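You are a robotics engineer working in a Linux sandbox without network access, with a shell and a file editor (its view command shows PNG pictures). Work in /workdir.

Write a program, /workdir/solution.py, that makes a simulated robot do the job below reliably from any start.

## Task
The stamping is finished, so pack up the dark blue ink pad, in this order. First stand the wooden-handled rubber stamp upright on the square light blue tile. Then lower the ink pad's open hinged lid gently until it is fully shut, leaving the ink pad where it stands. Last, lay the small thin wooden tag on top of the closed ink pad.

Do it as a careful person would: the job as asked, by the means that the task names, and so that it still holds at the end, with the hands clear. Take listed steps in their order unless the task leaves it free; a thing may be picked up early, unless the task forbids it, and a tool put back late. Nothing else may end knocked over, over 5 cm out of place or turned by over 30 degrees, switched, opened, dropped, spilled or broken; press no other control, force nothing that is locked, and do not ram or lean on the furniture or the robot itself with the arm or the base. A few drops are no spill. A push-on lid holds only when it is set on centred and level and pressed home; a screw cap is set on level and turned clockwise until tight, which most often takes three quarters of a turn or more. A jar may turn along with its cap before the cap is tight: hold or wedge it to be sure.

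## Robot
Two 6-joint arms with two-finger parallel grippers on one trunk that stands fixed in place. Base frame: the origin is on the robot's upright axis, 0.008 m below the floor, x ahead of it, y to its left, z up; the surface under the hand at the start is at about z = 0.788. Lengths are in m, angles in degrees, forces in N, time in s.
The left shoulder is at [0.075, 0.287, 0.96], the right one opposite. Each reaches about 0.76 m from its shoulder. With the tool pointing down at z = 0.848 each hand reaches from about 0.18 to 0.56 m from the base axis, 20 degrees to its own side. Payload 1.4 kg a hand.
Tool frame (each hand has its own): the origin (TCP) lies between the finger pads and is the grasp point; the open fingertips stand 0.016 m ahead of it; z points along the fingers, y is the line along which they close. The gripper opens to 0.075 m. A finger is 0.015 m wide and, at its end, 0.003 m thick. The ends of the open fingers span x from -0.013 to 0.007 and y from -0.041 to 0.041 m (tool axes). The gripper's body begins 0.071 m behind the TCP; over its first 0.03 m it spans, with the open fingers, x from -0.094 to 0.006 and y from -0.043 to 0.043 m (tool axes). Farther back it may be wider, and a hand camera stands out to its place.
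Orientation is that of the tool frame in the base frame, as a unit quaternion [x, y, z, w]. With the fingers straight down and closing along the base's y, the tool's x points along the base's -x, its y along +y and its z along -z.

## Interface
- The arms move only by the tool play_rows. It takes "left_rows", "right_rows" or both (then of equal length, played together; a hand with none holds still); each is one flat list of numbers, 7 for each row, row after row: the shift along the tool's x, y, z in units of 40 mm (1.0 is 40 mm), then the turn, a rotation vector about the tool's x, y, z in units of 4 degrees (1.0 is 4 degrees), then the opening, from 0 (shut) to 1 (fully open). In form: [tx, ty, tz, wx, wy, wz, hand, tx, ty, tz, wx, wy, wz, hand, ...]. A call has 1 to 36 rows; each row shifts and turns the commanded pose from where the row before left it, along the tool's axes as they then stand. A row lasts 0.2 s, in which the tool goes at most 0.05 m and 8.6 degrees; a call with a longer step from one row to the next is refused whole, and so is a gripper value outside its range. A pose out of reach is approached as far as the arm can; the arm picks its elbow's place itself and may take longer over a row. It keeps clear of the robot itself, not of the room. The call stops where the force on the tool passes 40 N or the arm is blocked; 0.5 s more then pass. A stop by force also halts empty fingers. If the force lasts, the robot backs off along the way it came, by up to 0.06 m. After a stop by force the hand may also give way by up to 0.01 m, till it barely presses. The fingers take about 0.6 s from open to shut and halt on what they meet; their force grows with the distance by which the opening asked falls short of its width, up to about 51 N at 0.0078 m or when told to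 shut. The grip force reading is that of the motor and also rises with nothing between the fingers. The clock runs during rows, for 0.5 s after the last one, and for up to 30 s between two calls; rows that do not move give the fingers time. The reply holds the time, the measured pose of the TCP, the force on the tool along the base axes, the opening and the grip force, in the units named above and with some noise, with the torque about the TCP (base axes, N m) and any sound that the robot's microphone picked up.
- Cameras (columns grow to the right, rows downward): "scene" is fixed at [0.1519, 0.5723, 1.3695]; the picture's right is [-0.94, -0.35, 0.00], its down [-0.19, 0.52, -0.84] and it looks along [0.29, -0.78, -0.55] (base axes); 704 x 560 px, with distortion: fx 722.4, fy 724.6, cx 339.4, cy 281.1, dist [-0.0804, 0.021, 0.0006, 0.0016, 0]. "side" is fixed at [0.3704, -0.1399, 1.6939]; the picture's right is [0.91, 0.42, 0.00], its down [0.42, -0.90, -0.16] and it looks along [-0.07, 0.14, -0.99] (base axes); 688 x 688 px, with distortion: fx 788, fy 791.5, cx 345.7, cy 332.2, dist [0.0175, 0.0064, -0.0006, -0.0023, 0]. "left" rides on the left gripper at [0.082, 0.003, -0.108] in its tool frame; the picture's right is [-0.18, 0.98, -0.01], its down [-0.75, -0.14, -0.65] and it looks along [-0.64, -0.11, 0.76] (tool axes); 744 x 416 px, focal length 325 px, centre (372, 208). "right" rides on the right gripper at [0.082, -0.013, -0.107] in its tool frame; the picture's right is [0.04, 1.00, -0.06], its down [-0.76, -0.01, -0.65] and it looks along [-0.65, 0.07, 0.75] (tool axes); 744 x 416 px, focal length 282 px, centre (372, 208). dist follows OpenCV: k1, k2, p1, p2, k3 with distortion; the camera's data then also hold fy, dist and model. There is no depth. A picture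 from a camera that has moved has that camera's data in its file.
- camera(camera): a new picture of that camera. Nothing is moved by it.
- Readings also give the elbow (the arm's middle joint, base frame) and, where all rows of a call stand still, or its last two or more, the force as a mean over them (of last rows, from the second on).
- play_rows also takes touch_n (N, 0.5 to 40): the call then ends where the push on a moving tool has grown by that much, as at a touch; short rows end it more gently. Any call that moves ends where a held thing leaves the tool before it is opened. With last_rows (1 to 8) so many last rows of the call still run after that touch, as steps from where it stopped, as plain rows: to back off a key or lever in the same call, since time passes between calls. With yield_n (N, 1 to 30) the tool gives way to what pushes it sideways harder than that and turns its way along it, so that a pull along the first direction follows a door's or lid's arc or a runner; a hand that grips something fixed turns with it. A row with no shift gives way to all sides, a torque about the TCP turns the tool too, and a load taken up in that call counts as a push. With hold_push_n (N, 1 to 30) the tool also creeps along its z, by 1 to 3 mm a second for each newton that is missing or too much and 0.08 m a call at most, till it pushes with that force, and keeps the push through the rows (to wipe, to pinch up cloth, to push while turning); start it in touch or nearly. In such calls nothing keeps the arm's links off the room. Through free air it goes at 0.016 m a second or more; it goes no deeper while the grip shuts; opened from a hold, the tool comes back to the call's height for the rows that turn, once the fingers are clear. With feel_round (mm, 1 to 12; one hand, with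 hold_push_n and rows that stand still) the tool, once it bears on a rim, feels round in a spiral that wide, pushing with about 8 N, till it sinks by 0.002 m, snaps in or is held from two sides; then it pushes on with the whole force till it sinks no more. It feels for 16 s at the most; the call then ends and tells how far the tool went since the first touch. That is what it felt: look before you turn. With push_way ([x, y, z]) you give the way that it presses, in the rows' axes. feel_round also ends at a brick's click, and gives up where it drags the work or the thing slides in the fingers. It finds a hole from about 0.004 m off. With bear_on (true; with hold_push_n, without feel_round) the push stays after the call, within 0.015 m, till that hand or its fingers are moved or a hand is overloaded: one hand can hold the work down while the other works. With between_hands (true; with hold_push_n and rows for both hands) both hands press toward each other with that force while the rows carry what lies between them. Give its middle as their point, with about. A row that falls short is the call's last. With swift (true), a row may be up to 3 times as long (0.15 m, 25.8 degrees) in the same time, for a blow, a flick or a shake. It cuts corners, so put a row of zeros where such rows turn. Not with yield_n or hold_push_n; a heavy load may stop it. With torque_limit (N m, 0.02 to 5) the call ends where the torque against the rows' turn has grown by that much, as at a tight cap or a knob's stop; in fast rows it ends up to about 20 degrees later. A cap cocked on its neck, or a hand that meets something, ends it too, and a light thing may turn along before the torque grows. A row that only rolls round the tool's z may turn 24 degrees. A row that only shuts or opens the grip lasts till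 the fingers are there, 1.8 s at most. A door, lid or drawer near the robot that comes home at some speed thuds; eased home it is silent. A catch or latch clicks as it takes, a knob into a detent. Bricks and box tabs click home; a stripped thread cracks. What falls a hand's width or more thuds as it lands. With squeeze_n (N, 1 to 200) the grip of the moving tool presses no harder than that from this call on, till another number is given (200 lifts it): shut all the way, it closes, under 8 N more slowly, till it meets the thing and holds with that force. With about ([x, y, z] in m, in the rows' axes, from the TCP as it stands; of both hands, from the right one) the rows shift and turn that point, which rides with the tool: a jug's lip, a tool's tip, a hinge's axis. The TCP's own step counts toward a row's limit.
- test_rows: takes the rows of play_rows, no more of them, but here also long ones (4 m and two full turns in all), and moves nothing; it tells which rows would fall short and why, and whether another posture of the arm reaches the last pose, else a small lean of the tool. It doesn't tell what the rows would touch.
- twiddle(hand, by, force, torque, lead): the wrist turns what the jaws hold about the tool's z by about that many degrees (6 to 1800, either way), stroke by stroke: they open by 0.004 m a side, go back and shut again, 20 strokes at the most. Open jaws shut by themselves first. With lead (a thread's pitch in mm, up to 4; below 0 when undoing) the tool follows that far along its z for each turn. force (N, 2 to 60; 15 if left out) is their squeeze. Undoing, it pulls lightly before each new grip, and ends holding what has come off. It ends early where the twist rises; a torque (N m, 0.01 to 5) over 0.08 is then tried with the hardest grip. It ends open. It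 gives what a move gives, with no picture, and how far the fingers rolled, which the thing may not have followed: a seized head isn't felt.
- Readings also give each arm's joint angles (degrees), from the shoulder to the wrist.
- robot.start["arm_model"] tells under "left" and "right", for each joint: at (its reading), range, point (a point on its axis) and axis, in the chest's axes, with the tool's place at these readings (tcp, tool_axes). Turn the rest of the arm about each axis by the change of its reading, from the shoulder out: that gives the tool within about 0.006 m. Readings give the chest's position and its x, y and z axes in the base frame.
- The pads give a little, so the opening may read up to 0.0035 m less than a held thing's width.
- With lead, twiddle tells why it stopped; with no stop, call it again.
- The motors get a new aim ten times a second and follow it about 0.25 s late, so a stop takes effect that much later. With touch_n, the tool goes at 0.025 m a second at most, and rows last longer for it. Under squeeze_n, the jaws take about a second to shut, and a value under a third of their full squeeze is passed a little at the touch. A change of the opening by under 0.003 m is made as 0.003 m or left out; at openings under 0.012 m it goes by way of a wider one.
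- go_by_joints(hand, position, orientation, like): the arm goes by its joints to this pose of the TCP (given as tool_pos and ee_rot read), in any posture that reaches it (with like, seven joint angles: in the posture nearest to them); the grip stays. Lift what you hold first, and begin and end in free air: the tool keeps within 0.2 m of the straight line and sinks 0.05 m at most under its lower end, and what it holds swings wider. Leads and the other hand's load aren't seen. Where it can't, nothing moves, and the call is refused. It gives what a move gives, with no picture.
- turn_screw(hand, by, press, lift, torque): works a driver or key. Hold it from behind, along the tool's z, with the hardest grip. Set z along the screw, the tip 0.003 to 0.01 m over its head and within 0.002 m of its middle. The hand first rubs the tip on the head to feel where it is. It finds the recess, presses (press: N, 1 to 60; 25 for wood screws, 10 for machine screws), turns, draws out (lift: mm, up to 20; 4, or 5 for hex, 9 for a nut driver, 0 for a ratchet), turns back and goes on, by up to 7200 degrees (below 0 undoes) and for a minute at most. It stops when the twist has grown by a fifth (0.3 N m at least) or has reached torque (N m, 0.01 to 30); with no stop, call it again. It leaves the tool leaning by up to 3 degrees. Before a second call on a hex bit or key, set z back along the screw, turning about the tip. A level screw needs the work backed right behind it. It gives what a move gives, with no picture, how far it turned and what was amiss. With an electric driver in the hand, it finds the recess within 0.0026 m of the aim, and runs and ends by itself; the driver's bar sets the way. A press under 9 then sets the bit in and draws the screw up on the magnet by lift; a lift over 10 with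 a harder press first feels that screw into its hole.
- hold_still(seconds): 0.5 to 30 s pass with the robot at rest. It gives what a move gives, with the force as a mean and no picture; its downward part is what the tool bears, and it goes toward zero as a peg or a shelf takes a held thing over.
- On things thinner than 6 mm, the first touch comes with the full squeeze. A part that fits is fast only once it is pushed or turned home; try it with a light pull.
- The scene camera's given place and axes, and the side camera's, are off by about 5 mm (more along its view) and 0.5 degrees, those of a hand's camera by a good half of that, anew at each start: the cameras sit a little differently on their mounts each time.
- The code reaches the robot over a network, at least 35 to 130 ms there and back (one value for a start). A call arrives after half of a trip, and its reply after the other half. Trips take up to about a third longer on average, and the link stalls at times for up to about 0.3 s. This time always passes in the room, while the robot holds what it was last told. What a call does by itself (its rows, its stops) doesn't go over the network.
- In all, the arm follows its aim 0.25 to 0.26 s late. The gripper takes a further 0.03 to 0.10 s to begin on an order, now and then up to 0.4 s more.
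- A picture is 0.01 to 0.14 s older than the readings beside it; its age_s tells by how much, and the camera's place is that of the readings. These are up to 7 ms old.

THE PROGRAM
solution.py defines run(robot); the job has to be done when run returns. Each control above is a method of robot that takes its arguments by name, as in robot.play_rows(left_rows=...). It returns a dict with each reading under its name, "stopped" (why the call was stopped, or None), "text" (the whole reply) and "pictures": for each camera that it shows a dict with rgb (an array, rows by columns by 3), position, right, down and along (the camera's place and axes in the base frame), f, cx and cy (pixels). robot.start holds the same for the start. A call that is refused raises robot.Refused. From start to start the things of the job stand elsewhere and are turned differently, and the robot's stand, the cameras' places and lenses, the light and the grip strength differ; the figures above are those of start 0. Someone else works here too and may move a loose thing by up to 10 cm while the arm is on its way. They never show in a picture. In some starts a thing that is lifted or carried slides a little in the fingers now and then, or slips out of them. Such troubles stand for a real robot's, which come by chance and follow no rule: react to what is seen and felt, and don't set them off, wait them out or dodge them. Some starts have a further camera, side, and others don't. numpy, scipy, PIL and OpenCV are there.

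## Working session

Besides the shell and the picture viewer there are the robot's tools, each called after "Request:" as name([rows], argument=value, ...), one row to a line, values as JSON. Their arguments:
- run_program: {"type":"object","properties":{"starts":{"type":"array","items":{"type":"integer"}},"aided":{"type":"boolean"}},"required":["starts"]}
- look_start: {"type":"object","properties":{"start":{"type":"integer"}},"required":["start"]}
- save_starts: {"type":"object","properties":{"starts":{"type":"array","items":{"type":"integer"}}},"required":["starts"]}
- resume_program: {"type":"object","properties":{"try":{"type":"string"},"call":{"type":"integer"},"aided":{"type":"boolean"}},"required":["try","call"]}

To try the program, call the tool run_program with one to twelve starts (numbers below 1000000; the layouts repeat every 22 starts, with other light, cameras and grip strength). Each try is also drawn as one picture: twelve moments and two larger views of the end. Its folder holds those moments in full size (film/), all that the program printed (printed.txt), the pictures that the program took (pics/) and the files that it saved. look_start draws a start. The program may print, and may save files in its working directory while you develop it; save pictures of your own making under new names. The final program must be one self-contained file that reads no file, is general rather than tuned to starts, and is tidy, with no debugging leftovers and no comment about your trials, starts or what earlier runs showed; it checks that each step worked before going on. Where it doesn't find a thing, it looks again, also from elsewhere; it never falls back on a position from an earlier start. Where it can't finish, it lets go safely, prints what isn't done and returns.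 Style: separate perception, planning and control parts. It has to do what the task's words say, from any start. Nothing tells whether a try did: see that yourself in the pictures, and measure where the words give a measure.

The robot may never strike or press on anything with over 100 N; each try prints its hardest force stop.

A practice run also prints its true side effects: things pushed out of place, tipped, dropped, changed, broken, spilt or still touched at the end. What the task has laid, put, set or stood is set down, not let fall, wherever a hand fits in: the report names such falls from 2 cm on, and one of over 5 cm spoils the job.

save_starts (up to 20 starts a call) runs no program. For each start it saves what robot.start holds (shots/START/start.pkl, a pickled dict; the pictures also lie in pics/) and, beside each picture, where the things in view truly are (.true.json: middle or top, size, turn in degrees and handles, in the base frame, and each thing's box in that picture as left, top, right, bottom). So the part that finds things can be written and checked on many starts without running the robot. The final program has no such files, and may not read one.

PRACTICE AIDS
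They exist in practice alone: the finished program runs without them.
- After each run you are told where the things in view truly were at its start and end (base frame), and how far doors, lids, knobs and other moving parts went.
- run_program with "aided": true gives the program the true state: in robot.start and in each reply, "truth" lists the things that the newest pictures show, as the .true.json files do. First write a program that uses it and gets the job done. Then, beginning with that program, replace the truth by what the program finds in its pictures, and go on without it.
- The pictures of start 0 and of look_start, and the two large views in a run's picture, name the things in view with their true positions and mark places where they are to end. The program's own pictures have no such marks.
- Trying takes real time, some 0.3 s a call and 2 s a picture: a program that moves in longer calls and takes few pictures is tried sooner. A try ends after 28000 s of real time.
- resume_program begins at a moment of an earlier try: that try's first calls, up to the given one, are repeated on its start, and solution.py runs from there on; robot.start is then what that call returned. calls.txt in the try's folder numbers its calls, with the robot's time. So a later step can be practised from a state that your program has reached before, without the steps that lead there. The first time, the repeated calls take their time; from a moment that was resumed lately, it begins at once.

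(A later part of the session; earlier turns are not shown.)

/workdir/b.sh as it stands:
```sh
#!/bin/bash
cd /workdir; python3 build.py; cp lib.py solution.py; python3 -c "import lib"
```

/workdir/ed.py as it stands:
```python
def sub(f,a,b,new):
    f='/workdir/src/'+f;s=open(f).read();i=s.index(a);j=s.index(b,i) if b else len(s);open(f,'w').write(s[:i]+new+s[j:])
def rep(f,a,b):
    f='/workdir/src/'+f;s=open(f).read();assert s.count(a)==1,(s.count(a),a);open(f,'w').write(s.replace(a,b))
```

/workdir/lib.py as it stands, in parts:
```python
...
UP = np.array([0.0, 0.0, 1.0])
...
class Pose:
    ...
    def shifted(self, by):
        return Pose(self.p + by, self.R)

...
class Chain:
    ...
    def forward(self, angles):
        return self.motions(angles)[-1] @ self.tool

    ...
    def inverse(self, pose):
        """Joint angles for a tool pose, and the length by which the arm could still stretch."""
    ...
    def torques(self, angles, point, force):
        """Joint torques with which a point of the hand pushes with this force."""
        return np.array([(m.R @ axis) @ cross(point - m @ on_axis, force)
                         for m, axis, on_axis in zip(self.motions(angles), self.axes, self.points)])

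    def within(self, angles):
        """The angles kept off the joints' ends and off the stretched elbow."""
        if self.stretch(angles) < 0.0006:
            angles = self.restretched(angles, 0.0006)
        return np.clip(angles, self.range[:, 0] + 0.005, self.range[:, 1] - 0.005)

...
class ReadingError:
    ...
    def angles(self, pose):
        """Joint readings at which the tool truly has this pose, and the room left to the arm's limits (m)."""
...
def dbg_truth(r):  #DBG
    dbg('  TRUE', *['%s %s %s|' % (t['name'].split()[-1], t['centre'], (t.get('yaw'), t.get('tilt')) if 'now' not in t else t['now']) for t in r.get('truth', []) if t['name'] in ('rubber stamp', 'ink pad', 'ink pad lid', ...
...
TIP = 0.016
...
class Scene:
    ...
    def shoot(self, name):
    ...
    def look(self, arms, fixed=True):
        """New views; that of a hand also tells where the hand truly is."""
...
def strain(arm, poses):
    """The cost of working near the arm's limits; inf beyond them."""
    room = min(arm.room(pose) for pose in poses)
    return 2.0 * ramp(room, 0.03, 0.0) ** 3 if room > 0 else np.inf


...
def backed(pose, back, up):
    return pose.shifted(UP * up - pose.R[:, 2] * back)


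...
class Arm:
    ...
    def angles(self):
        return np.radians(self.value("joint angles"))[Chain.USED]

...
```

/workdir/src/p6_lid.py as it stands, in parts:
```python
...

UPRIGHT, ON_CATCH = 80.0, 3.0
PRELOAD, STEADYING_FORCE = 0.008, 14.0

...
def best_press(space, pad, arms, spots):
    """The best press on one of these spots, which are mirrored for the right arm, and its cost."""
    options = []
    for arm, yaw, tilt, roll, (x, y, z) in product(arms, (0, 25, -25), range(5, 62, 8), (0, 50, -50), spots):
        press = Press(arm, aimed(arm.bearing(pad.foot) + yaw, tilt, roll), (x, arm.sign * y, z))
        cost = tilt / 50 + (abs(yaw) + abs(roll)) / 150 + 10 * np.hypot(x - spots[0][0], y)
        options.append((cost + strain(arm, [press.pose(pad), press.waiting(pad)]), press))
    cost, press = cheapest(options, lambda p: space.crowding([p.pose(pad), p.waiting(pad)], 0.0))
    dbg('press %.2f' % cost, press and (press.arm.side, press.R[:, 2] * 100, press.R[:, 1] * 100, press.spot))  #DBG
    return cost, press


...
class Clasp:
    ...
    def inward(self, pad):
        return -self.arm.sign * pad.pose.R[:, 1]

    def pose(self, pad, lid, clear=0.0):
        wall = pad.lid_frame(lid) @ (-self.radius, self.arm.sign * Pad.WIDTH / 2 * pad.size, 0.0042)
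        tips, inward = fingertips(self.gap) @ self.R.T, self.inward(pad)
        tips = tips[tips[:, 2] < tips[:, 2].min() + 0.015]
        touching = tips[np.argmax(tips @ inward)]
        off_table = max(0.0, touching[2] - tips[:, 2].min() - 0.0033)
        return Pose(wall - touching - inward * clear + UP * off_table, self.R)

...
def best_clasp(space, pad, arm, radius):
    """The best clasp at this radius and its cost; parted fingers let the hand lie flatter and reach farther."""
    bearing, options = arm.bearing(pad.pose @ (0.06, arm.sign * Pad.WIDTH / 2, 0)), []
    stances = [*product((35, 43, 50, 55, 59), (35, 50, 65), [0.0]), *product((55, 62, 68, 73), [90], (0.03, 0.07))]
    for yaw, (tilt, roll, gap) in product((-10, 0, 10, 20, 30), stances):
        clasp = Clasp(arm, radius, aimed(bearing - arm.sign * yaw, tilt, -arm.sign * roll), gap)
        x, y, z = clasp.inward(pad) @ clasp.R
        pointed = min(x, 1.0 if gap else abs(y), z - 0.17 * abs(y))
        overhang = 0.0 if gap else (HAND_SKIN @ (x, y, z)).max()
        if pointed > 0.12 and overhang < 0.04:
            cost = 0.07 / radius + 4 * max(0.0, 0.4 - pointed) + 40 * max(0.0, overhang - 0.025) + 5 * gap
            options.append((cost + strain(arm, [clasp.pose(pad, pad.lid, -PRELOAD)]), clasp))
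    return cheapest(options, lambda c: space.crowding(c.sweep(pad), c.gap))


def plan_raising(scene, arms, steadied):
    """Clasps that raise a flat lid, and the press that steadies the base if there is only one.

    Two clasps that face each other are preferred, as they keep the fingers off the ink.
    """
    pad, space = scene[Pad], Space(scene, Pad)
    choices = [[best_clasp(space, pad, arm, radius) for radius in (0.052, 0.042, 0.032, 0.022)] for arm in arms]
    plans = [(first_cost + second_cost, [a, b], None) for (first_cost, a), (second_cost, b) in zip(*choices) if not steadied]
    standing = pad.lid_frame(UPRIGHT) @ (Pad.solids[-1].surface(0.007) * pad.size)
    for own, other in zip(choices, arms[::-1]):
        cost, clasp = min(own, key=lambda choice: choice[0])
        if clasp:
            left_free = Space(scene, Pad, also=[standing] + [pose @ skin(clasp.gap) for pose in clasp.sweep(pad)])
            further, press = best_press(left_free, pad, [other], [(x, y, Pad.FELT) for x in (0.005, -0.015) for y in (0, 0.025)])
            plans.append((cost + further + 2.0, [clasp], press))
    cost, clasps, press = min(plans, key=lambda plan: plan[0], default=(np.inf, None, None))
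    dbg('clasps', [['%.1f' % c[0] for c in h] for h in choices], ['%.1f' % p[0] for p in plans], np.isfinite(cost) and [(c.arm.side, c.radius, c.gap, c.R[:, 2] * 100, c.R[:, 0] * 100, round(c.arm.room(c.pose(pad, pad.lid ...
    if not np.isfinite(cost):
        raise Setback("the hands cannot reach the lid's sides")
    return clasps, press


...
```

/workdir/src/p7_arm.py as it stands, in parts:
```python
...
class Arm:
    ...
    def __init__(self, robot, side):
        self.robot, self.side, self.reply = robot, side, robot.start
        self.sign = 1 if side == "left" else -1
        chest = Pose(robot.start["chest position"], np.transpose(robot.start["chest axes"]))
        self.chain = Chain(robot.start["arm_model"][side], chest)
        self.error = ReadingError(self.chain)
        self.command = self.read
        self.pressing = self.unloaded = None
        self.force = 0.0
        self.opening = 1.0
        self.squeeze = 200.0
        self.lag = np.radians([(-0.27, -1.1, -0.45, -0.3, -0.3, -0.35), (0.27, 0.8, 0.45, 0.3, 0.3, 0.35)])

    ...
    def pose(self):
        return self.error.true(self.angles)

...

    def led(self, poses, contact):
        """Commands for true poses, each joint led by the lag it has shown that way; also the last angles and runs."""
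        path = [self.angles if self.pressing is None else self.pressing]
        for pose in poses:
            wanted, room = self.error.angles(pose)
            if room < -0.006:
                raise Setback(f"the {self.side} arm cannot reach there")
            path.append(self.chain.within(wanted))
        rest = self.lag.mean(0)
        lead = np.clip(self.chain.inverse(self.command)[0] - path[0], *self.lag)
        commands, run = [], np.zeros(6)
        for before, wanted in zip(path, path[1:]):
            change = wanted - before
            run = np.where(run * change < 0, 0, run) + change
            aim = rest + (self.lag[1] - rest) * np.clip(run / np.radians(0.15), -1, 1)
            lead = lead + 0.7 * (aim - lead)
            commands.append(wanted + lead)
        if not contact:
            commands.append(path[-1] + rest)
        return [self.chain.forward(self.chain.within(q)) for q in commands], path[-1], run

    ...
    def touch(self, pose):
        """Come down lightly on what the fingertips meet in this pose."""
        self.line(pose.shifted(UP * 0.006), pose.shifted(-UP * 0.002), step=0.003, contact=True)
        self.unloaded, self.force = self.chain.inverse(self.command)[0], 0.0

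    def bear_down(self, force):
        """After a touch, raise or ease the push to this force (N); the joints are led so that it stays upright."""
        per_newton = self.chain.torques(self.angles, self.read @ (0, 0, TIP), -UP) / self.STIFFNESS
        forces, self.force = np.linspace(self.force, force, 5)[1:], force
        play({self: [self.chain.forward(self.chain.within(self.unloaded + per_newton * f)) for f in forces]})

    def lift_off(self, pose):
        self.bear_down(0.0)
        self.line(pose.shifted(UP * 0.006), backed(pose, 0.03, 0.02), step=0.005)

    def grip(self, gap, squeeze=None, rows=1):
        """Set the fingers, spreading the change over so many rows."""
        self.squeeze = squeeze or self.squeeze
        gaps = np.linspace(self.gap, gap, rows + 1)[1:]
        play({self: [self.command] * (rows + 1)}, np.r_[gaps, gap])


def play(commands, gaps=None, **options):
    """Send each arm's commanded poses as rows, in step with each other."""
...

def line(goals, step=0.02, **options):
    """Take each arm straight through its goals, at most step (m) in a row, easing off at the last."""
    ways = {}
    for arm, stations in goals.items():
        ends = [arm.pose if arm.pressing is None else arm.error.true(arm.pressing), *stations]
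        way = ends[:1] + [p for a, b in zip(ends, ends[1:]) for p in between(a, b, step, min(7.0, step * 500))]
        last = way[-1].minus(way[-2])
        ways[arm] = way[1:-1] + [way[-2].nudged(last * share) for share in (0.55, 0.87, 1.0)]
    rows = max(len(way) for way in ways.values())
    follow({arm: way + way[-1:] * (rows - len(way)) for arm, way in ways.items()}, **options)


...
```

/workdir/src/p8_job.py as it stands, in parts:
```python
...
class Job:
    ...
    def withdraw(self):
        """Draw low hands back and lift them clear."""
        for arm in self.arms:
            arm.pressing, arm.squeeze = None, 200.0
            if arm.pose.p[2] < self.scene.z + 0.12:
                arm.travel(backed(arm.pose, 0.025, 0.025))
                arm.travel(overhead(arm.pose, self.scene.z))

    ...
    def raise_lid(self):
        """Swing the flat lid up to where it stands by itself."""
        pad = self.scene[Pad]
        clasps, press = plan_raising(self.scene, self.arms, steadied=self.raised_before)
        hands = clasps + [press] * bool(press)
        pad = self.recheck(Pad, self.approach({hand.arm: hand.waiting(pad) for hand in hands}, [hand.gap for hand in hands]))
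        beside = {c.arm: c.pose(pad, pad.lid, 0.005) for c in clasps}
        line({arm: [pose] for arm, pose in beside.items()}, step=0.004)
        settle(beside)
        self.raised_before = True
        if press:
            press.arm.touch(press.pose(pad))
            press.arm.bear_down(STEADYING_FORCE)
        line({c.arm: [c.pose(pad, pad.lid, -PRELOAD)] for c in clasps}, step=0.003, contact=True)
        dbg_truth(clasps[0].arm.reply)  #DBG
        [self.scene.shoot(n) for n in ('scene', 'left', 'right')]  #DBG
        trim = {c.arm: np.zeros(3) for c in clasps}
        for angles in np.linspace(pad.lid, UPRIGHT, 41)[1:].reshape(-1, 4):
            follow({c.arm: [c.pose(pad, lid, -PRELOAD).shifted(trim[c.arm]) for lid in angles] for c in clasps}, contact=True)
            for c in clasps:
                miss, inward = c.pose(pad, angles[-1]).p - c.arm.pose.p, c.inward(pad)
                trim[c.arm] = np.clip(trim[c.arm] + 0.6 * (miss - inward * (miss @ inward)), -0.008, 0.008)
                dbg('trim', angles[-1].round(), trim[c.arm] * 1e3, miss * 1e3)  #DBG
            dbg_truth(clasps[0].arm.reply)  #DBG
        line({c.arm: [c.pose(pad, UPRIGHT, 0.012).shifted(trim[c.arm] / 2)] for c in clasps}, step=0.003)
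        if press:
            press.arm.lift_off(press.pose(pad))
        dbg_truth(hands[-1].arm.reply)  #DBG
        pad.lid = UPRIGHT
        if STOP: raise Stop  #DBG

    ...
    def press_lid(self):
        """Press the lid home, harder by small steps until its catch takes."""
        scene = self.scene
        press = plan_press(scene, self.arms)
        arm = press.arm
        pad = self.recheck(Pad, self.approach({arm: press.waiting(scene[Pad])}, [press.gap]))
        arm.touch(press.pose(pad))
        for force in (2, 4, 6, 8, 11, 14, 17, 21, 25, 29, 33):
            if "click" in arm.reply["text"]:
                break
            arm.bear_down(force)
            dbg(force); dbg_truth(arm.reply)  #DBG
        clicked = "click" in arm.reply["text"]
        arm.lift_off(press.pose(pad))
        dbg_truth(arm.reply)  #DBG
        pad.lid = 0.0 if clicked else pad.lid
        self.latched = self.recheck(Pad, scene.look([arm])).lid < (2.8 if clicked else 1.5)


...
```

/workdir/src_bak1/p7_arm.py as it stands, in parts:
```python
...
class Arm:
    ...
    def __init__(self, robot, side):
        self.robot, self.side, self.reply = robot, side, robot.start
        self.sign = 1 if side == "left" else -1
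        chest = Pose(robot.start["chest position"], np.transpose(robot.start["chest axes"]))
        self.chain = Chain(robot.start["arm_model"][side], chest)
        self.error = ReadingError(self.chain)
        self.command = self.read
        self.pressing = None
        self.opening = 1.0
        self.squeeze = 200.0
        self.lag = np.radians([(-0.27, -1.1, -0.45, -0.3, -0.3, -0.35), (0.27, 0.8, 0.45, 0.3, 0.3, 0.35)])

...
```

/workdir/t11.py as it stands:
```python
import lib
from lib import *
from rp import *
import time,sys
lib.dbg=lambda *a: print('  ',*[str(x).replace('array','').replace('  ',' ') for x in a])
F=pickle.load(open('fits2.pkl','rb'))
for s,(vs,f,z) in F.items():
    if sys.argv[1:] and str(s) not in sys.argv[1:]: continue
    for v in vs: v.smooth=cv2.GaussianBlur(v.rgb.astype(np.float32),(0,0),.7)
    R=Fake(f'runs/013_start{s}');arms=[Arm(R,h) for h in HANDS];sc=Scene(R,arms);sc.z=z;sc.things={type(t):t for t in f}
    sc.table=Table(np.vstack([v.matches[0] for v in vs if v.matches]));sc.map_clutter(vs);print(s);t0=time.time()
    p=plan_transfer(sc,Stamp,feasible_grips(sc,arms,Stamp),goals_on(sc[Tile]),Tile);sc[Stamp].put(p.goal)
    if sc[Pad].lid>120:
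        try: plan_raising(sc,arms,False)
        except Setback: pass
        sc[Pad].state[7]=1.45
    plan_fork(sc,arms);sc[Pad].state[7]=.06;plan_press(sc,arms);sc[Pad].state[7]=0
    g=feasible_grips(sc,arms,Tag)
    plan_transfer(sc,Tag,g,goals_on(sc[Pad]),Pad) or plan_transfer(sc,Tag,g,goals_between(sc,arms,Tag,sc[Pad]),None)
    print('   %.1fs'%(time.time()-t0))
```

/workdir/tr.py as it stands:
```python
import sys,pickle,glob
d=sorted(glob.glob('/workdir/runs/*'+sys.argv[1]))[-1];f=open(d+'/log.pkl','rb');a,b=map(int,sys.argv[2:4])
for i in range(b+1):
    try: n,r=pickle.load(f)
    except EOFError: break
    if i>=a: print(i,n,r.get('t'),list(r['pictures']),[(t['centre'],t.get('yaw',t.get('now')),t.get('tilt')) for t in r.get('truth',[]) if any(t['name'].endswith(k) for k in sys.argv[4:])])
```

```bash
cd /workdir && python3 - <<'E'
from ed import *
rep('p7_arm.py','        self.pressing = self.unloaded = None\n        self.force = 0.0\n','        self.pressing = None\n        self.push = np.zeros(3)\n')
rep('p7_arm.py','''    def led(self''','''    def wind_up(self, angles, push):
        """By how much the joints' commands have to lead so that the fingertips push with this force (N)."""
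        return self.chain.torques(angles, self.chain.forward(angles) @ (0, 0, TIP), push) / self.STIFFNESS

    def led(self''')
rep('p7_arm.py','[0] - path[0], *self.lag)','[0] - path[0] - self.wind_up(path[0], self.push), *self.lag)')
rep('p7_arm.py','commands.append(wanted + lead)','commands.append(wanted + lead + self.wind_up(wanted, self.push))')
sub('p7_arm.py','        self.unloaded, self.force =','    def grip','''
    def lift_off(self, pose):
        bear({self: np.zeros(3)})
        self.line(pose.shifted(UP * 0.006), backed(pose, 0.03, 0.02), step=0.005)

''')
rep('p7_arm.py','def line(goals, step','''def bear(pushes):
    """Raise or ease the force with which each arm's fingertips bear on what they touch."""
    commands = {}
    for arm, push in pushes.items():
        before, change = arm.chain.inverse(arm.command)[0], arm.wind_up(arm.pressing, push - arm.push)
        commands[arm] = [arm.chain.forward(arm.chain.within(before + change * share)) for share in (0.25, 0.5, 0.75, 1)]
        arm.push = push
    play(commands)


def line(goals, step''')
rep('p6_lid.py','PRELOAD, STEADYING_FORCE = 0.008, 14.0','PAIRED_PUSH, SINGLE_PUSH, STEADYING_PUSH = 1.6, 3.5, 15.0')
rep('p6_lid.py','pad.lid, -PRELOAD)','pad.lid, -0.008)')
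rep('p8_job.py','press.arm.bear_down(STEADYING_FORCE)','bear({press.arm: -UP * STEADYING_PUSH})')
rep('p8_job.py','''pad.lid, -PRELOAD)] for c in clasps}, step=0.003, contact=True)
''','''pad.lid)] for c in clasps}, step=0.003, contact=True)
        bear({c.arm: c.inward(pad) * (SINGLE_PUSH if press else PAIRED_PUSH) for c in clasps})
''')
rep('p8_job.py','c.pose(pad, lid, -PRELOAD)','c.pose(pad, lid)')
rep('p8_job.py','        line({c.arm: [c.pose(pad, UPRIGHT','        bear({c.arm: np.zeros(3) for c in clasps})\n        dbg_truth(clasps[0].arm.reply)  #DBG\n        line({c.arm: [c.pose(pad, UPRIGHT')
rep('p8_job.py','arm.bear_down(force)','bear({arm: -UP * force})')
rep('p8_job.py','arm.pressing, arm.squeeze = None, 200.0','arm.pressing, arm.push, arm.squeeze = None, np.zeros(3), 200.0')
rep('p6_lid.py','(0, 50, -50), spots','(0, 45, -45, 85, -85), spots')
E
./b.sh;python3 t11.py 7 | grep -v "transfer\|fork"
```

```text
7
   press 4.74 ('right', ([ 70.1, 38.3, -60.2]), ([ 3.4, 82.5, 56.5]), (0.005, -0.025, 0.0137))
   press 2.11 ('left', ([ 81. , -33. , -48.5]), ([-41.5, 26.3, -87.1]), (-0.015, 0.025, 0.0137))
   clasps [['6.5', '5.5', '4.2', '4.4'], ['inf', '8.7', '6.9', '6.6']] ['inf', '14.2', '11.0', '11.0', '10.9', '10.7'] [('right', 0.022, 0.07, ([ 86.1, 19.6, -46.9]), ([-22.2, 97.5, -0. ]), 3)]
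   press 1.06 ('left', ([ 65.5, -26.6, -70.7]), ([37.7, 92.6, 0. ]), (-0.021, 0, np.float64(0.01918)))
   2.6s
```

Request:
resume_program(try="015_start21", call=42, aided=true)

```text
start 21: the program ran to its end; ended at 137 s after 48 calls; force stops 0; side effects: none; picture: runs/022_start21/film.png
truly, at the start (base frame, m): rubber stamp middle [0.498, -0.098, 0.826], turned -95.0 degrees; drip tile middle [0.397, -0.217, 0.78], turned 15.0 degrees; ink pad lid middle [0.544, -0.102, 0.78], turned to 180.0 degrees (shut 0.0, open 180.0); wooden tag middle [0.509, 0.045, 0.779], turned 7.0 degrees; ink pad middle [0.471, -0.096, 0.784], turned -95.0 degrees; button middle [0.493, -0.359, 0.779], turned -63.0 degrees; tall jute-wrapped can middle [0.586, 0.028, 0.834], turned -75.0 degrees; crayon middle [0.446, -0.447, 0.781], turned -58.0 degrees; button middle [0.557, -0.347, 0.779], turned -34.0 degrees; button middle [0.591, -0.302, 0.779], turned -119.0 degrees; button middle [0.535, -0.4, 0.779], turned 53.0 degrees; short jute-wrapped can middle [0.654, -0.038, 0.813], turned -90.0 degrees; button middle [0.563, -0.41, 0.779], turned -14.0 degrees; hot glue gun middle [0.571, -0.463, 0.83], turned 141.0 degrees
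truly, at the end (base frame, m): rubber stamp middle [0.395, -0.219, 0.818], turned -89.0 degrees; drip tile middle [0.397, -0.217, 0.78], turned 15.0 degrees; ink pad lid middle [0.505, -0.098, 0.822], turned to 76.4 degrees (shut 0.0, open 180.0); wooden tag middle [0.509, 0.045, 0.779], turned 7.0 degrees; ink pad middle [0.472, -0.096, 0.784], turned -94.0 degrees; tall jute-wrapped can middle [0.586, 0.028, 0.834], turned -75.0 degrees; button middle [0.591, -0.302, 0.779], turned -119.0 degrees; button middle [0.557, -0.347, 0.779], turned -34.0 degrees; button middle [0.493, -0.359, 0.779], turned -63.0 degrees; short jute-wrapped can middle [0.654, -0.038, 0.813], turned -90.0 degrees; button middle [0.535, -0.4, 0.779], turned 53.0 degrees; button middle [0.563, -0.41, 0.779], turned -14.0 degrees; crayon middle [0.446, -0.447, 0.781], turned -58.0 degrees; glue gun trigger middle [0.567, -0.459, 0.813], turned to -0.0 degrees (shut 0.0, open 24.0); hot glue gun middle [0.571, -0.463, 0.83], turned 141.0 degrees; loaded hot glue stick middle [0.608, -0.492, 0.881], slid to 0.0 (shut 0.0, open 0.046)
truly, parts that move: ink pad lid turns from 0 (shut) to 180 (open) degrees: 180 at the start, 76.4 to 180 on the way, 76.4 at the end; glue gun trigger turns from 0 (shut) to 24 (open) degrees: -0 at the start, -0 to -0 on the way, -0 at the end; loaded hot glue stick slides from 0 (shut) to 46 (open) mm: 0 at the start, 0 to 0 on the way, 0 at the end
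```

Request:
resume_program(try="015_start7", call=40, aided=true)

```text
start 7: the program ran to its end; ended at 127 s after 48 calls; force stops 0; side effects: none; picture: runs/023_start7/film.png
truly, at the start (base frame, m): rubber stamp middle [0.719, 0.041, 0.835], turned -90.0 degrees; drip tile middle [0.594, -0.044, 0.79], turned 172.0 degrees; ink pad lid middle [0.766, 0.041, 0.79], turned to 180.0 degrees (shut 0.0, open 180.0); wooden tag middle [0.522, 0.252, 0.789], turned -17.0 degrees; ink pad middle [0.693, 0.041, 0.794], turned -90.0 degrees
truly, at the end (base frame, m): rubber stamp middle [0.592, -0.046, 0.828], turned -83.0 degrees; drip tile middle [0.594, -0.044, 0.79], turned 172.0 degrees; ink pad lid middle [0.766, 0.041, 0.79], turned to 180.0 degrees (shut 0.0, open 180.0); wooden tag middle [0.522, 0.252, 0.789], turned -17.0 degrees; ink pad middle [0.693, 0.041, 0.794], turned -90.0 degrees; short jute-wrapped can middle [0.806, 0.142, 0.82], turned -93.0 degrees; button middle [0.742, -0.124, 0.789], turned -43.0 degrees; tall jute-wrapped can middle [0.88, 0.143, 0.845], turned -44.0 degrees; button middle [0.779, -0.113, 0.789], turned -97.0 degrees; button middle [0.814, -0.161, 0.789], turned 7.0 degrees; button middle [0.713, -0.223, 0.789], turned 81.0 degrees; red paint pot middle [0.857, 0.365, 0.81], turned -45.0 degrees; button middle [0.785, -0.262, 0.789], turned 24.0 degrees; wide blue brush middle [0.743, 0.466, 0.793], turned -76.0 degrees; glue brush middle [1.072, 0.156, 0.791], turned -139.0 degrees; thin red brush middle [0.783, 0.487, 0.79], turned -77.0 degrees
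truly, parts that move: ink pad lid turns from 0 (shut) to 180 (open) degrees: 180 at the start, 153 to 180 on the way, 180 at the end
```

```bash
cd /workdir && python3 s2.py start21 1 shut_lid | head -c 2000; echo; python3 s2.py start7 1 shut_lid | head -c 2000
```

```text
022_start21 
==== shut_lid press 2.39 (right [63.2 31.7 -70.7] [13.  85.6 50. ] (-0.015 -0.025 0.0137)) press 1.22 (left [50.9 -49.1 -70.7] [69.4 72.  0. ] (-0.015 0.025 0.0137)) clasps [[10.8 9.5 7.9 7.3] [1.5 2.0 2.6 3.5]] [12.3 11.5 10.4 10.8 11.7 4.7] [(right 0.052 0.03 [65.1 49.8 -57.4] [-60.8 79.4 -0. ] 74)] look[-4. -3.7 0.8] look[-2.6 4.7 -0.5] refit ink pad ([0.1 -0.3 0.  0.  0.  -0. ] s0.94 c0.87 lid 180.2) {stamp [.395 -0.219 .818] (-89.0 0) tile [.397 -0.217 .78] (15.0 0) lid 179.9 tag [.509 .045 .779] (7.0 0) pad [.471 -0.096 .784] (-95.0 0)} trim 170.0 [-0.3 0. -1.8] [-0.7 -1.7 -3. ] {lid 168.1} trim 160.0 [-0.7 0.1 -2.8] [-0.7 -1.5 -1.7] {lid 159.0} trim 150.0 [-1.2 0.1 -3.9] [-1.1 -1.9 -1.8] {lid 149.2 pad [.472 -0.096 .784] (-95.0 0)} trim 140.0 [-1.1 0.1 -4.7] [-0.1 -2.1 -1.3] {lid 139.3} trim 130.0 [-1. 0.1 -5.5] [0. -2.1 -1.3] {lid 129.1 pad [.472 -0.095 .784] (-95.0 0)} trim 120.0 [-1.3 0.1 -6.2] [-0.6 -1.7 -1.1] {lid 120.0} trim 110.0 [-1.6 0.2 -6.6] [-0.8 -2.2 -0.8] {lid 110.2 pad [.472 -0.095 .784] (-94.0 0)} trim 100.0 [-2. 0.2 -6.9] [-0.8 -1.7 -0.3] {lid 100.1} trim 90.0 [-2.1 0.2 -7.1] [-0.2 -1.8 -0.5] {lid 89.8} trim 80.0 [-1.4 0.1 -6.3] [0.9 -2.2 1.4] {lid 77.2} {lid 76.5} {lid 76.4 pad [.472 -0.096 .784] (-94.0 0)}

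023_start7 
==== shut_lid press 5.10 (right [51.8 70.5 -48.5] [-36.7 69.5 61.8] (-0.015 -0.025 0.0137)) press 2.12 (left [54.3 -58.6 -60.2] [-34.4 49.9 -79.6] (-0.015 0.025 0.0137)) clasps [[6.8 5.5 4.2 4.4] [inf inf 7.7 7.4]] [inf inf 11.8 11.8 11.3 11.5] [(left 0.032 0.03 [84.7 -24.8 -46.9] [-28.1 -96.  -0. ] 23)] look[-6.2 2.1 -1.1] look[-3.1 -5.3 -4.] refit ink pad ([0.1 0.2 0.  0.  0.  -0. ] s0.98 c0.85 lid 180.1) {stamp [.592 -0.046 .828] (-83.0 0) tile [.594 -0.044 .79] (172.0 0) lid 180.0 tag [.522 .252 .789] (-17.0 0) pad [.693 .041 .794] (-90.0 0)} trim 170.0 [0.5 0. 2.8] [0.7 2.6 4.6] trim 160.0 [1.7 0. 6.3] [2.1 3.5 5.9] {lid 173.0} trim 150.0 [2.7 0. 7. ] [1.6 3.5 1.3] {lid 153.0} trim 140.0 [6.8 0. 4.7] [6.7 27.1 -3.9] {lid 180.0} trim 130.0 [8. 0.1 1.1] [2. 30.4 -6. ] trim 120.0 [8. 0.1 1. ] [1.8 29.7 -0.1] trim 110.0 [8. 0.1 1.3] [1.5 29.6 0.4] trim 100.0 [8. 0.1 1.4] [1.3 28.3 0.2] trim 90.0 [8. 0.1 0.8] [1.5 28.2 -0.9] trim 80.0 [8. 0.1 1.2] [2. 27.9 0.5]
```

```bash
cd /workdir && python3 - <<'E'
from ed import *
rep('p6_lid.py','UPRIGHT, ON_CATCH = 80.0','UPRIGHT, ON_CATCH = 84.0')
rep('p8_job.py',"[self.scene.shoot(n) for n in ('scene', 'left', 'right')]  #DBG","if STOP: self.scene.look([c.arm for c in clasps], False)  #DBG")
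rep('p8_job.py',"            dbg_truth(clasps[0].arm.reply)  #DBG\n","            dbg_truth(clasps[0].arm.reply)  #DBG\n            if STOP and angles[-1] > 125: self.scene.shoot(clasps[0].arm.side)  #DBG\n")
E
./b.sh; python3 s2.py start7 2 shut_lid | sed -n 7,18p
```

```text
t 93.4 #20 l 7 [751.2 119.8 835.3] F [2.9 -0.7 0.5] gap 30.2 
t 93.4 #20 r 7 [659.7 -5.2 853.4] F [1.4 0.3 -0.5] gap 0.0 miss [-0.2 0.8 -0.5 0.1 0.1 -0. ] miss [0.3 0.4 4.8 0.1 -0. 0. ] look left (199 181 0.1) True [-0.2 -0.9 -0.5 0. 0.1 -0. ] look right (272 247 0.14) True [-0.3 -0. -0.6 -0. 0.1 0. ] refit ink pad ([0.1 0.2 0.  0.  0.  -0. ] s0.98 c0.85 lid 180.1) 
t 97.0 #24 l 9 [752.2 112.9 815.8] F [3.6 -1.4 -0.9] gap 30.2 miss [0.6 0.7 -0.1 0. 0.1 0.1] 
t 100.7 #25 r 16 [670.7 9.8 818.4] F [-0.7 -1.4 1.4] gap 0.0 miss [1. 1. 1.4 0.3 -0.1 -0.3] 
t 102.2 #26 r 4 [668.2 7. 807.8] F [-5.4 -1.4 16.5] gap 0.0 
t 103.5 #27 l 4 [751.4 106.9 814.6] F [-7.8 1.4 3.6] gap 30.2 miss [-0.2 -0.3 -1.3 0.3 -0. -0.1] 
t 104.9 #28 l 4 [752. 103.7 815.9] F [-2.4 3.7 1.4] gap 30.2 {stamp [.592 -0.046 .828] (-83.0 0) tile [.594 -0.044 .79] (172.0 0) lid 180.0 tag [.522 .252 .789] (-17.0 0) pad [.693 .041 .794] (-90.0 0)} 
t 106.5 #32 l 4 [751.1 104.5 816.9] F [8.4 -0.3 -3.8] gap 30.2 miss [-0.7 -2.6 -4.6 -0. 0. -0.5] trim 170.0 [0.5 0. 2.8] [0.7 2.6 4.6] 
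t 107.8 #33 l 4 [749.1 103.7 821.2] F [2.2 2. -2.3] gap 30.2 miss [-2.5 -3.5 -8.6 -0. 0.5 -0.5] trim 160.0 [1.7 0. 6.3] [2.1 3.5 5.9] {lid 173.0} 
t 109.2 #34 l 4 [747.9 103.7 831.2] F [11. 1.4 -3.1] gap 30.2 miss [-3.3 -3.5 -7.6 0.1 0.8 -0.7] trim 150.0 [2.7 0. 7. ] [1.6 3.5 1.3] {lid 153.0} 
t 110.5 #35 l 4 [740.1 80. 841.4] F [7.9 -2.3 -2.3] gap 30.2 miss [-9.4 -27.1 -3.1 -1. 0.2 -3.8] trim 140.0 [6.8 0. 4.7] [6.7 27.1 -3.9] {lid 180.0} 
t 111.9 #36 l 4 [741.4 76.8 847.9] F [8.4 -2.4 -1.9] gap 30.2 miss [-8.8 -30.4 1.3 -1.3 -0.2 -4.5] trim 130.0 [8. 0.1 1.1] [2. 30.4 -6. ] 
```

Request:
resume_program(try="015_start7", call=40, aided=true)

```text
start 7: the program ran to its end; ended at 132 s after 53 calls; force stops 0; side effects: none; picture: runs/024_start7/film.png
truly, at the start (base frame, m): rubber stamp middle [0.719, 0.041, 0.835], turned -90.0 degrees; drip tile middle [0.594, -0.044, 0.79], turned 172.0 degrees; ink pad lid middle [0.766, 0.041, 0.79], turned to 180.0 degrees (shut 0.0, open 180.0); wooden tag middle [0.522, 0.252, 0.789], turned -17.0 degrees; ink pad middle [0.693, 0.041, 0.794], turned -90.0 degrees
truly, at the end (base frame, m): rubber stamp middle [0.592, -0.046, 0.828], turned -83.0 degrees; drip tile middle [0.594, -0.044, 0.79], turned 172.0 degrees; ink pad lid middle [0.766, 0.042, 0.79], turned to 180.0 degrees (shut 0.0, open 180.0); wooden tag middle [0.522, 0.252, 0.789], turned -17.0 degrees; ink pad middle [0.693, 0.041, 0.794], turned -90.0 degrees; button middle [0.742, -0.124, 0.789], turned -43.0 degrees; button middle [0.779, -0.113, 0.789], turned -97.0 degrees; short jute-wrapped can middle [0.806, 0.142, 0.82], turned -93.0 degrees; button middle [0.814, -0.161, 0.789], turned 7.0 degrees; button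 middle [0.713, -0.223, 0.789], turned 81.0 degrees; tall jute-wrapped can middle [0.88, 0.143, 0.845], turned -44.0 degrees; button middle [0.785, -0.262, 0.789], turned 24.0 degrees; red paint pot middle [0.857, 0.365, 0.81], turned -45.0 degrees; hot glue gun middle [0.861, -0.348, 0.839], turned 90.0 degrees; wide blue brush middle [0.743, 0.466, 0.793], turned -76.0 degrees; glue brush middle [1.072, 0.156, 0.791], turned -139.0 degrees
truly, parts that move: ink pad lid turns from 0 (shut) to 180 (open) degrees: 180 at the start, 180 to 180 on the way, 180 at the end
```

```bash
cd /workdir && python3 s2.py start7 2 shut_lid | sed -n 7,20p; B=$(ls -d runs/*start7|tail -1); python3 - <<E
import cv2,glob,numpy as np
fs=sorted(glob.glob('$B/pics/*.png'))[-6:]
ims=[cv2.resize(cv2.rotate(cv2.imread(f)[120:260,350:490],cv2.ROTATE_90_CLOCKWISE),None,fx=3.5,fy=3.5,interpolation=cv2.INTER_CUBIC) for f in fs]
im=np.vstack([np.hstack(ims[:3]),np.hstack(ims[3:])])
cv2.imwrite('v/a.png',(255*(im/255.)**.6).astype('uint8'));print(fs)
E
```

```text
t 94.4 #20 r 7 [743.8 -29.9 842.2] F [7.2 2.2 -2.3] gap 30.0 
t 94.4 #20 l 7 [660.8 92.7 850. ] F [0. 0. 1.1] gap 0.0 miss [1.6 0.3 6.4 0.2 -0.5 -0. ] miss [0.3 0.1 0.4 0.1 -0. 0. ] look right (365 361 0.07) True [-0.1 -0.6 -0.7 -0. 0.1 0. ] look left (338 317 0.12) True [-0.1 -0.1 0.1 0. 0. -0. ] refit ink pad ([0.1 0.1 0.  0.  0.  -0.1] s0.98 c0.89 lid 179.9) 
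t 98.3 #24 r 10 [743. -23.3 817.9] F [-2.2 -1.3 -0.1] gap 30.0 miss [0.9 -0.1 2. 0.3 -0.2 -0.1] 
t 99.7 #25 r 4 [742.7 -23. 818.2] F [-2.8 -0.9 -0.9] gap 30.0 miss [0.6 0.1 2.3 0.1 -0.1 0.2] 
t 101.0 #26 r 4 [744. -22.5 821.3] F [2.9 0.1 -2.7] gap 30.0 miss [1.9 0.7 5.4 0.2 -0.8 -0.1] 
t 104.8 #27 l 16 [672.1 79.1 816.4] F [0.2 0.7 2.2] gap 0.0 miss [0.6 -1.9 0.9 0. -0.4 0. ] 
t 106.2 #28 l 4 [670.6 81.6 807. ] F [5.2 -0.4 15.7] gap 0.0 
t 107.8 #29 r 5 [743.6 -16.1 820.9] F [-11.9 -4.1 4.9] gap 30.0 miss [1.5 2.1 4.9 0.4 -0.5 -0.3] 
t 109.2 #30 r 4 [732. 9.4 821.3] F [-10.4 -4.8 3.2] gap 30.0 {stamp [.592 -0.046 .828] (-83.0 0) tile [.594 -0.044 .79] (172.0 0) lid 180.0 tag [.522 .252 .789] (-17.0 0) pad [.693 .041 .794] (-90.0 0)} look right (359 352 0.07) True [0.8 -1. 1.7 -0.1 -0.1 -0.2] 
t 111.0 #32 r 4 [731.6 10.8 826.2] F [10.7 4.1 -2.8] gap 30.0 miss [-10.9 28.9 6.5 2. -0.2 4.3] trim 170.0 [6.4 0. -3.9] [10.9 -28.9 -6.5] 
t 112.4 #34 r 4 [737. 12.9 824.4] F [10. 3.8 -4. ] gap 30.0 miss [-11.6 31. 4.9 2.2 -0.4 4.6] trim 161.0 [8. 0.1 -4.5] [5.2 -31.1 -1. ] {lid 180.0} 
t 113.8 #36 r 4 [739.3 13.9 843.1] F [1.6 1.2 -2.4] gap 30.0 miss [-10. 32. 20.6 2.3 -1.2 4.7] trim 151.0 [8. 0.1 -8. ] [2. -32. -16.1] 
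t 115.3 #38 r 4 [737.1 12.7 833.3] F [15.5 6.4 -5.1] gap 30.0 miss [-10.8 30.7 10.8 2.1 -0.8 4.6] trim 142.0 [8. 0.1 -8. ] [2.8 -30.8 -2.8] 
t 116.9 #40 r 4 [734.8 13.1 835.5] F [15.9 7.6 -4.9] gap 30.0 miss [-11.1 31.1 9.9 2.1 -0.6 4.6] trim 132.0 [8. 0.1 -8. ] [3.1 -31.2 -1.9] 
['runs/024_start7/pics/089_right.png', 'runs/024_start7/pics/091_right.png', 'runs/024_start7/pics/094_right.png', 'runs/024_start7/pics/096_right.png', 'runs/024_start7/pics/098_right.png', 'runs/024_start7/pics/100_right.png']
```

```bash
cd /workdir && python3 - <<'E'
from ed import *
rep('p6_lid.py','cost + strain(arm, [clasp.pose','cost + 4 * strain(arm, [clasp.pose')
rep('p6_lid.py','pad.size, 0.0042)','pad.size, 0.005)')
rep('p6_lid.py','min() - 0.0033)','min() - 0.003)')
rep('p8_job.py','''        beside = {c.arm: c.pose(pad, pad.lid, 0.005) for c in clasps}
''','''        beside = {c.arm: c.pose(pad, pad.lid, 0.006).shifted(UP * 0.004) for c in clasps}
''')
rep('p8_job.py','''line({c.arm: [c.pose(pad, pad.lid)] for c in clasps}, step=0.003, contact=True)''','''line({c.arm: [c.pose(pad, pad.lid, clear).shifted(-UP * 0.003) for clear in (0.006, 0.0)] for c in clasps}, step=0.003, contact=True)''')
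E
./b.sh; cat > zoom.py <<'E'
import cv2,glob,sys,numpy as np
d=sorted(glob.glob('/workdir/runs/*'+sys.argv[1]))[-1];n=int(sys.argv[2])
fs=sorted(glob.glob(d+'/pics/*.png'))[-n:]
def f(p):
    im=cv2.imread(p)
    im=cv2.rotate(im[110:260,330:490],cv2.ROTATE_90_CLOCKWISE) if 'left' in p else cv2.rotate(im[110:260,250:410],cv2.ROTATE_90_COUNTERCLOCKWISE)
    return cv2.resize(im,None,fx=3,fy=3,interpolation=cv2.INTER_CUBIC)
ims=[f(p) for p in fs]
im=np.vstack([np.hstack(ims[:n//2]),np.hstack(ims[n//2:])])
cv2.imwrite('v/a.png',(255*(im/255.)**.6).astype('uint8'))
E
```

```text
(no output)
```

Request:
resume_program(try="015_start7", call=40, aided=true)

```text
start 7: the program ran to its end; ended at 130 s after 51 calls; force stops 0; side effects: none; picture: runs/025_start7/film.png
truly, at the start (base frame, m): rubber stamp middle [0.719, 0.041, 0.835], turned -90.0 degrees; drip tile middle [0.594, -0.044, 0.79], turned 172.0 degrees; ink pad lid middle [0.766, 0.041, 0.79], turned to 180.0 degrees (shut 0.0, open 180.0); wooden tag middle [0.522, 0.252, 0.789], turned -17.0 degrees; ink pad middle [0.693, 0.041, 0.794], turned -90.0 degrees
truly, at the end (base frame, m): rubber stamp middle [0.592, -0.046, 0.828], turned -83.0 degrees; drip tile middle [0.594, -0.044, 0.79], turned 172.0 degrees; ink pad lid middle [0.766, 0.041, 0.79], turned to 180.0 degrees (shut 0.0, open 180.0); wooden tag middle [0.522, 0.252, 0.789], turned -17.0 degrees; ink pad middle [0.693, 0.041, 0.794], turned -90.0 degrees; short jute-wrapped can middle [0.806, 0.142, 0.82], turned -93.0 degrees; tall jute-wrapped can middle [0.88, 0.143, 0.845], turned -44.0 degrees; button middle [0.742, -0.124, 0.789], turned -43.0 degrees; button middle [0.779, -0.113, 0.789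], turned -97.0 degrees; button middle [0.814, -0.161, 0.789], turned 7.0 degrees; button middle [0.713, -0.223, 0.789], turned 81.0 degrees; red paint pot middle [0.857, 0.365, 0.81], turned -45.0 degrees; button middle [0.785, -0.262, 0.789], turned 24.0 degrees; glue brush middle [1.072, 0.156, 0.791], turned -139.0 degrees; wide blue brush middle [0.743, 0.466, 0.793], turned -76.0 degrees; thin red brush middle [0.783, 0.487, 0.79], turned -77.0 degrees
truly, parts that move: ink pad lid turns from 0 (shut) to 180 (open) degrees: 180 at the start, 136.2 to 180 on the way, 180 at the end
```

```bash
cd /workdir && python3 s2.py start7 2 shut_lid | sed -n 7,26p; python3 zoom.py start7 6
```

```text
t 93.4 #20 l 7 [752.1 117. 833.7] F [9. -1.3 -1.2] gap 30.2 
t 93.4 #20 r 7 [675.7 3.2 857.4] F [-2.1 -0.9 -0.6] gap 0.0 miss [-0.7 -0.5 -2.8 0.1 0.2 -0.1] miss [1. 0.3 3.5 0.3 -0.3 0. ] look left (189 169 0.11) True [0.6 1.5 0.2 -0.1 -0. 0.1] look right (227 207 0.11) True [1.4 0.5 -0. -0. -0. 0.1] refit ink pad ([0.  0.  0.  0.  0.  0.1] s0.99 c0.88 lid 180.1) 
t 96.6 #24 l 7 [753.4 112.6 820.6] F [6.5 -1.5 -1.3] gap 30.2 miss [0.6 0.9 -0.1 -0.1 0.1 -0.1] 
t 100.4 #25 r 16 [691.4 10.6 820.9] F [2.8 1.3 0.6] gap 0.0 miss [2.5 0.1 0.9 0.4 -0.7 -0.2] 
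t 102.5 #26 r 8 [686.1 8.3 809.6] F [3.9 1.6 16.7] gap 0.0 
t 104.7 #27 l 8 [754.4 107.6 815.6] F [-8.4 1.6 2.5] gap 30.2 miss [1.5 1.9 1.9 0.2 -0.3 0.5] 
t 106.0 #28 l 4 [754.1 103.5 815.7] F [-3.5 3.8 1.5] gap 30.2 {stamp [.592 -0.046 .828] (-83.0 0) tile [.594 -0.044 .79] (172.0 0) lid 180.0 tag [.522 .252 .789] (-17.0 0) pad [.693 .041 .794] (-90.0 0)} look left (215 187 0.1) True [0.4 2.7 1. 0.1 -0. 0.2] 
t 108.0 #30 l 4 [754.4 105.7 820. ] F [16.5 -0.3 -4.8] gap 30.2 miss [1.1 0. -2.1 0.2 -0.2 0.2] trim 170.0 [-0.7 -0. 1.2] [-1.1 -0. 2.1] 
t 109.4 #32 l 4 [751.7 106. 820.3] F [8.4 1.1 -3.4] gap 30.2 miss [-0.5 0.3 -8.5 0.3 0.4 0.1] trim 161.0 [0. 0. 5.6] [1.1 -0.3 7.2] {lid 178.3} 
t 110.8 #34 l 4 [750.4 106.3 831. ] F [8.8 1.9 -3.1] gap 30.2 miss [-0.9 0.6 -7.4 0.5 0.5 0. ] trim 151.0 [0.6 0. 6.7] [0.9 -0.6 1.8] {lid 157.3} 
t 112.2 #36 l 4 [748.5 105.4 837. ] F [13.4 0. -4.8] gap 30.2 miss [-1.2 -0.2 -7.3 0.5 0.5 -0.1] trim 142.0 [1. 0. 7.] [0.7 0.2 0.6] {lid 146.1} 
t 113.7 #38 l 4 [746.2 105.9 841.9] F [5.4 2. -1.7] gap 30.2 miss [-0.8 0.3 -7.3 0.5 0.5 -0.1] trim 132.0 [0.9 0. 7.2] [-0.1 -0.3 0.3] {lid 136.2} 
t 115.1 #40 l 4 [735.5 84.6 847.7] F [7.4 -2.2 -2.5] gap 30.2 miss [-7.6 -21. -5.5 -0.4 0.3 -3.1] trim 122.0 [5. 0. 6.2] [6.8 21. -1.7] {lid 180.0} 
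t 116.5 #41 l 4 [733.1 75.2 853.9] F [6.3 -2.1 -2.5] gap 30.2 miss [-9.9 -30.4 -1.6 -1.2 -0.1 -4.7] trim 113.0 [8. 0.1 3.4] [4.8 30.4 -4.6] 
t 117.8 #42 l 4 [730.2 76.8 852. ] F [7.6 -1.4 -3.1] gap 30.2 miss [-10.9 -28.7 -3.2 -1.2 0.5 -4.6] trim 103.0 [8. 0.1 3.3] [2.9 28.6 -0.2] 
t 119.2 #43 l 4 [725. 75.9 855.4] F [10.2 -2.3 -2.5] gap 30.2 miss [-10.9 -29.6 -1.3 -1.2 0.2 -4.7] trim 94.0 [8. 0.1 2.1] [2.9 29.5 -2. ] 
t 120.5 #44 l 4 [720.4 76.7 855.7] F [6.8 -1.5 -2. ] gap 30.2 miss [-10.1 -28.7 -0.5 -1.4 0.1 -4.8] trim 84.0 [8. 0.1 1.1] [2.1 28.6 -1.6] 
t 121.9 #45 l 4 [728.2 100.1 852. ] F [8.1 -1.8 -2.4] gap 30.2 
t 124.2 #46 l 8 [724.9 118. 846.8] F [-5.3 1.3 0.4] gap 30.2 miss [-1.5 0.6 -7.9 0.1 0.6 0.1] 
t 126.4 #47 r 8 [691.5 13.1 821.3] F [1.8 -0.3 -0.1] gap 0.0 
```

View /workdir/v/a.png

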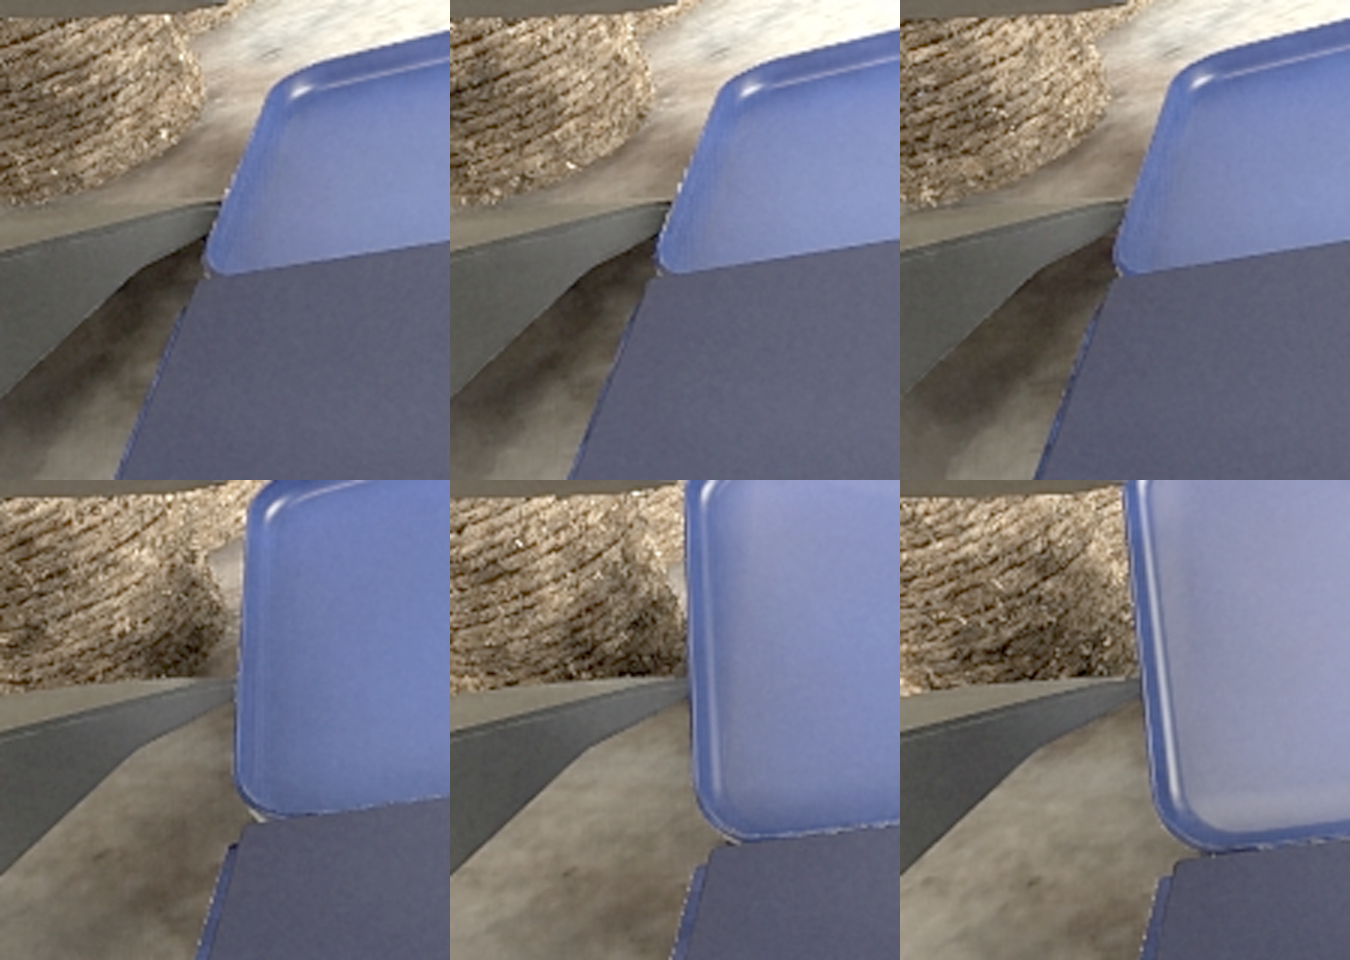

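```bash
cd /workdir && python3 tr.py start7 29 41 lid; python3 tr.py 020_start21 30 34 lid
```

```text
29 camera None ['left'] [([0.766, 0.041, 0.79], 180.0, None)]
30 play_rows 108.0 [] [([0.766, 0.041, 0.79], 180.0, None)]
31 camera None ['left'] [([0.766, 0.041, 0.79], 180.0, None)]
32 play_rows 109.4 [] [([0.766, 0.041, 0.791], 178.3, None)]
33 camera None ['left'] [([0.766, 0.041, 0.791], 178.3, None)]
34 play_rows 110.8 [] [([0.765, 0.041, 0.804], 157.3, None)]
35 camera None ['left'] [([0.765, 0.041, 0.804], 157.3, None)]
36 play_rows 112.2 [] [([0.763, 0.041, 0.811], 146.1, None)]
37 camera None ['left'] [([0.763, 0.041, 0.811], 146.1, None)]
38 play_rows 113.7 [] [([0.76, 0.041, 0.817], 136.2, None)]
39 camera None ['left'] [([0.76, 0.041, 0.817], 136.2, None)]
40 play_rows 115.1 [] [([0.766, 0.041, 0.79], 180.0, None)]
41 play_rows 116.5 [] [([0.766, 0.041, 0.79], 180.0, None)]
30 camera None ['right'] [([0.544, -0.102, 0.78], 180.0, None)]
31 play_rows 115.3 [] [([0.544, -0.102, 0.786], 171.3, None)]
32 play_rows 116.6 [] [([0.544, -0.102, 0.792], 161.3, None)]
33 play_rows 118.0 [] [([0.544, -0.102, 0.78], 180.0, None)]
34 play_rows 119.4 [] [([0.544, -0.102, 0.78], 180.0, None)]
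```

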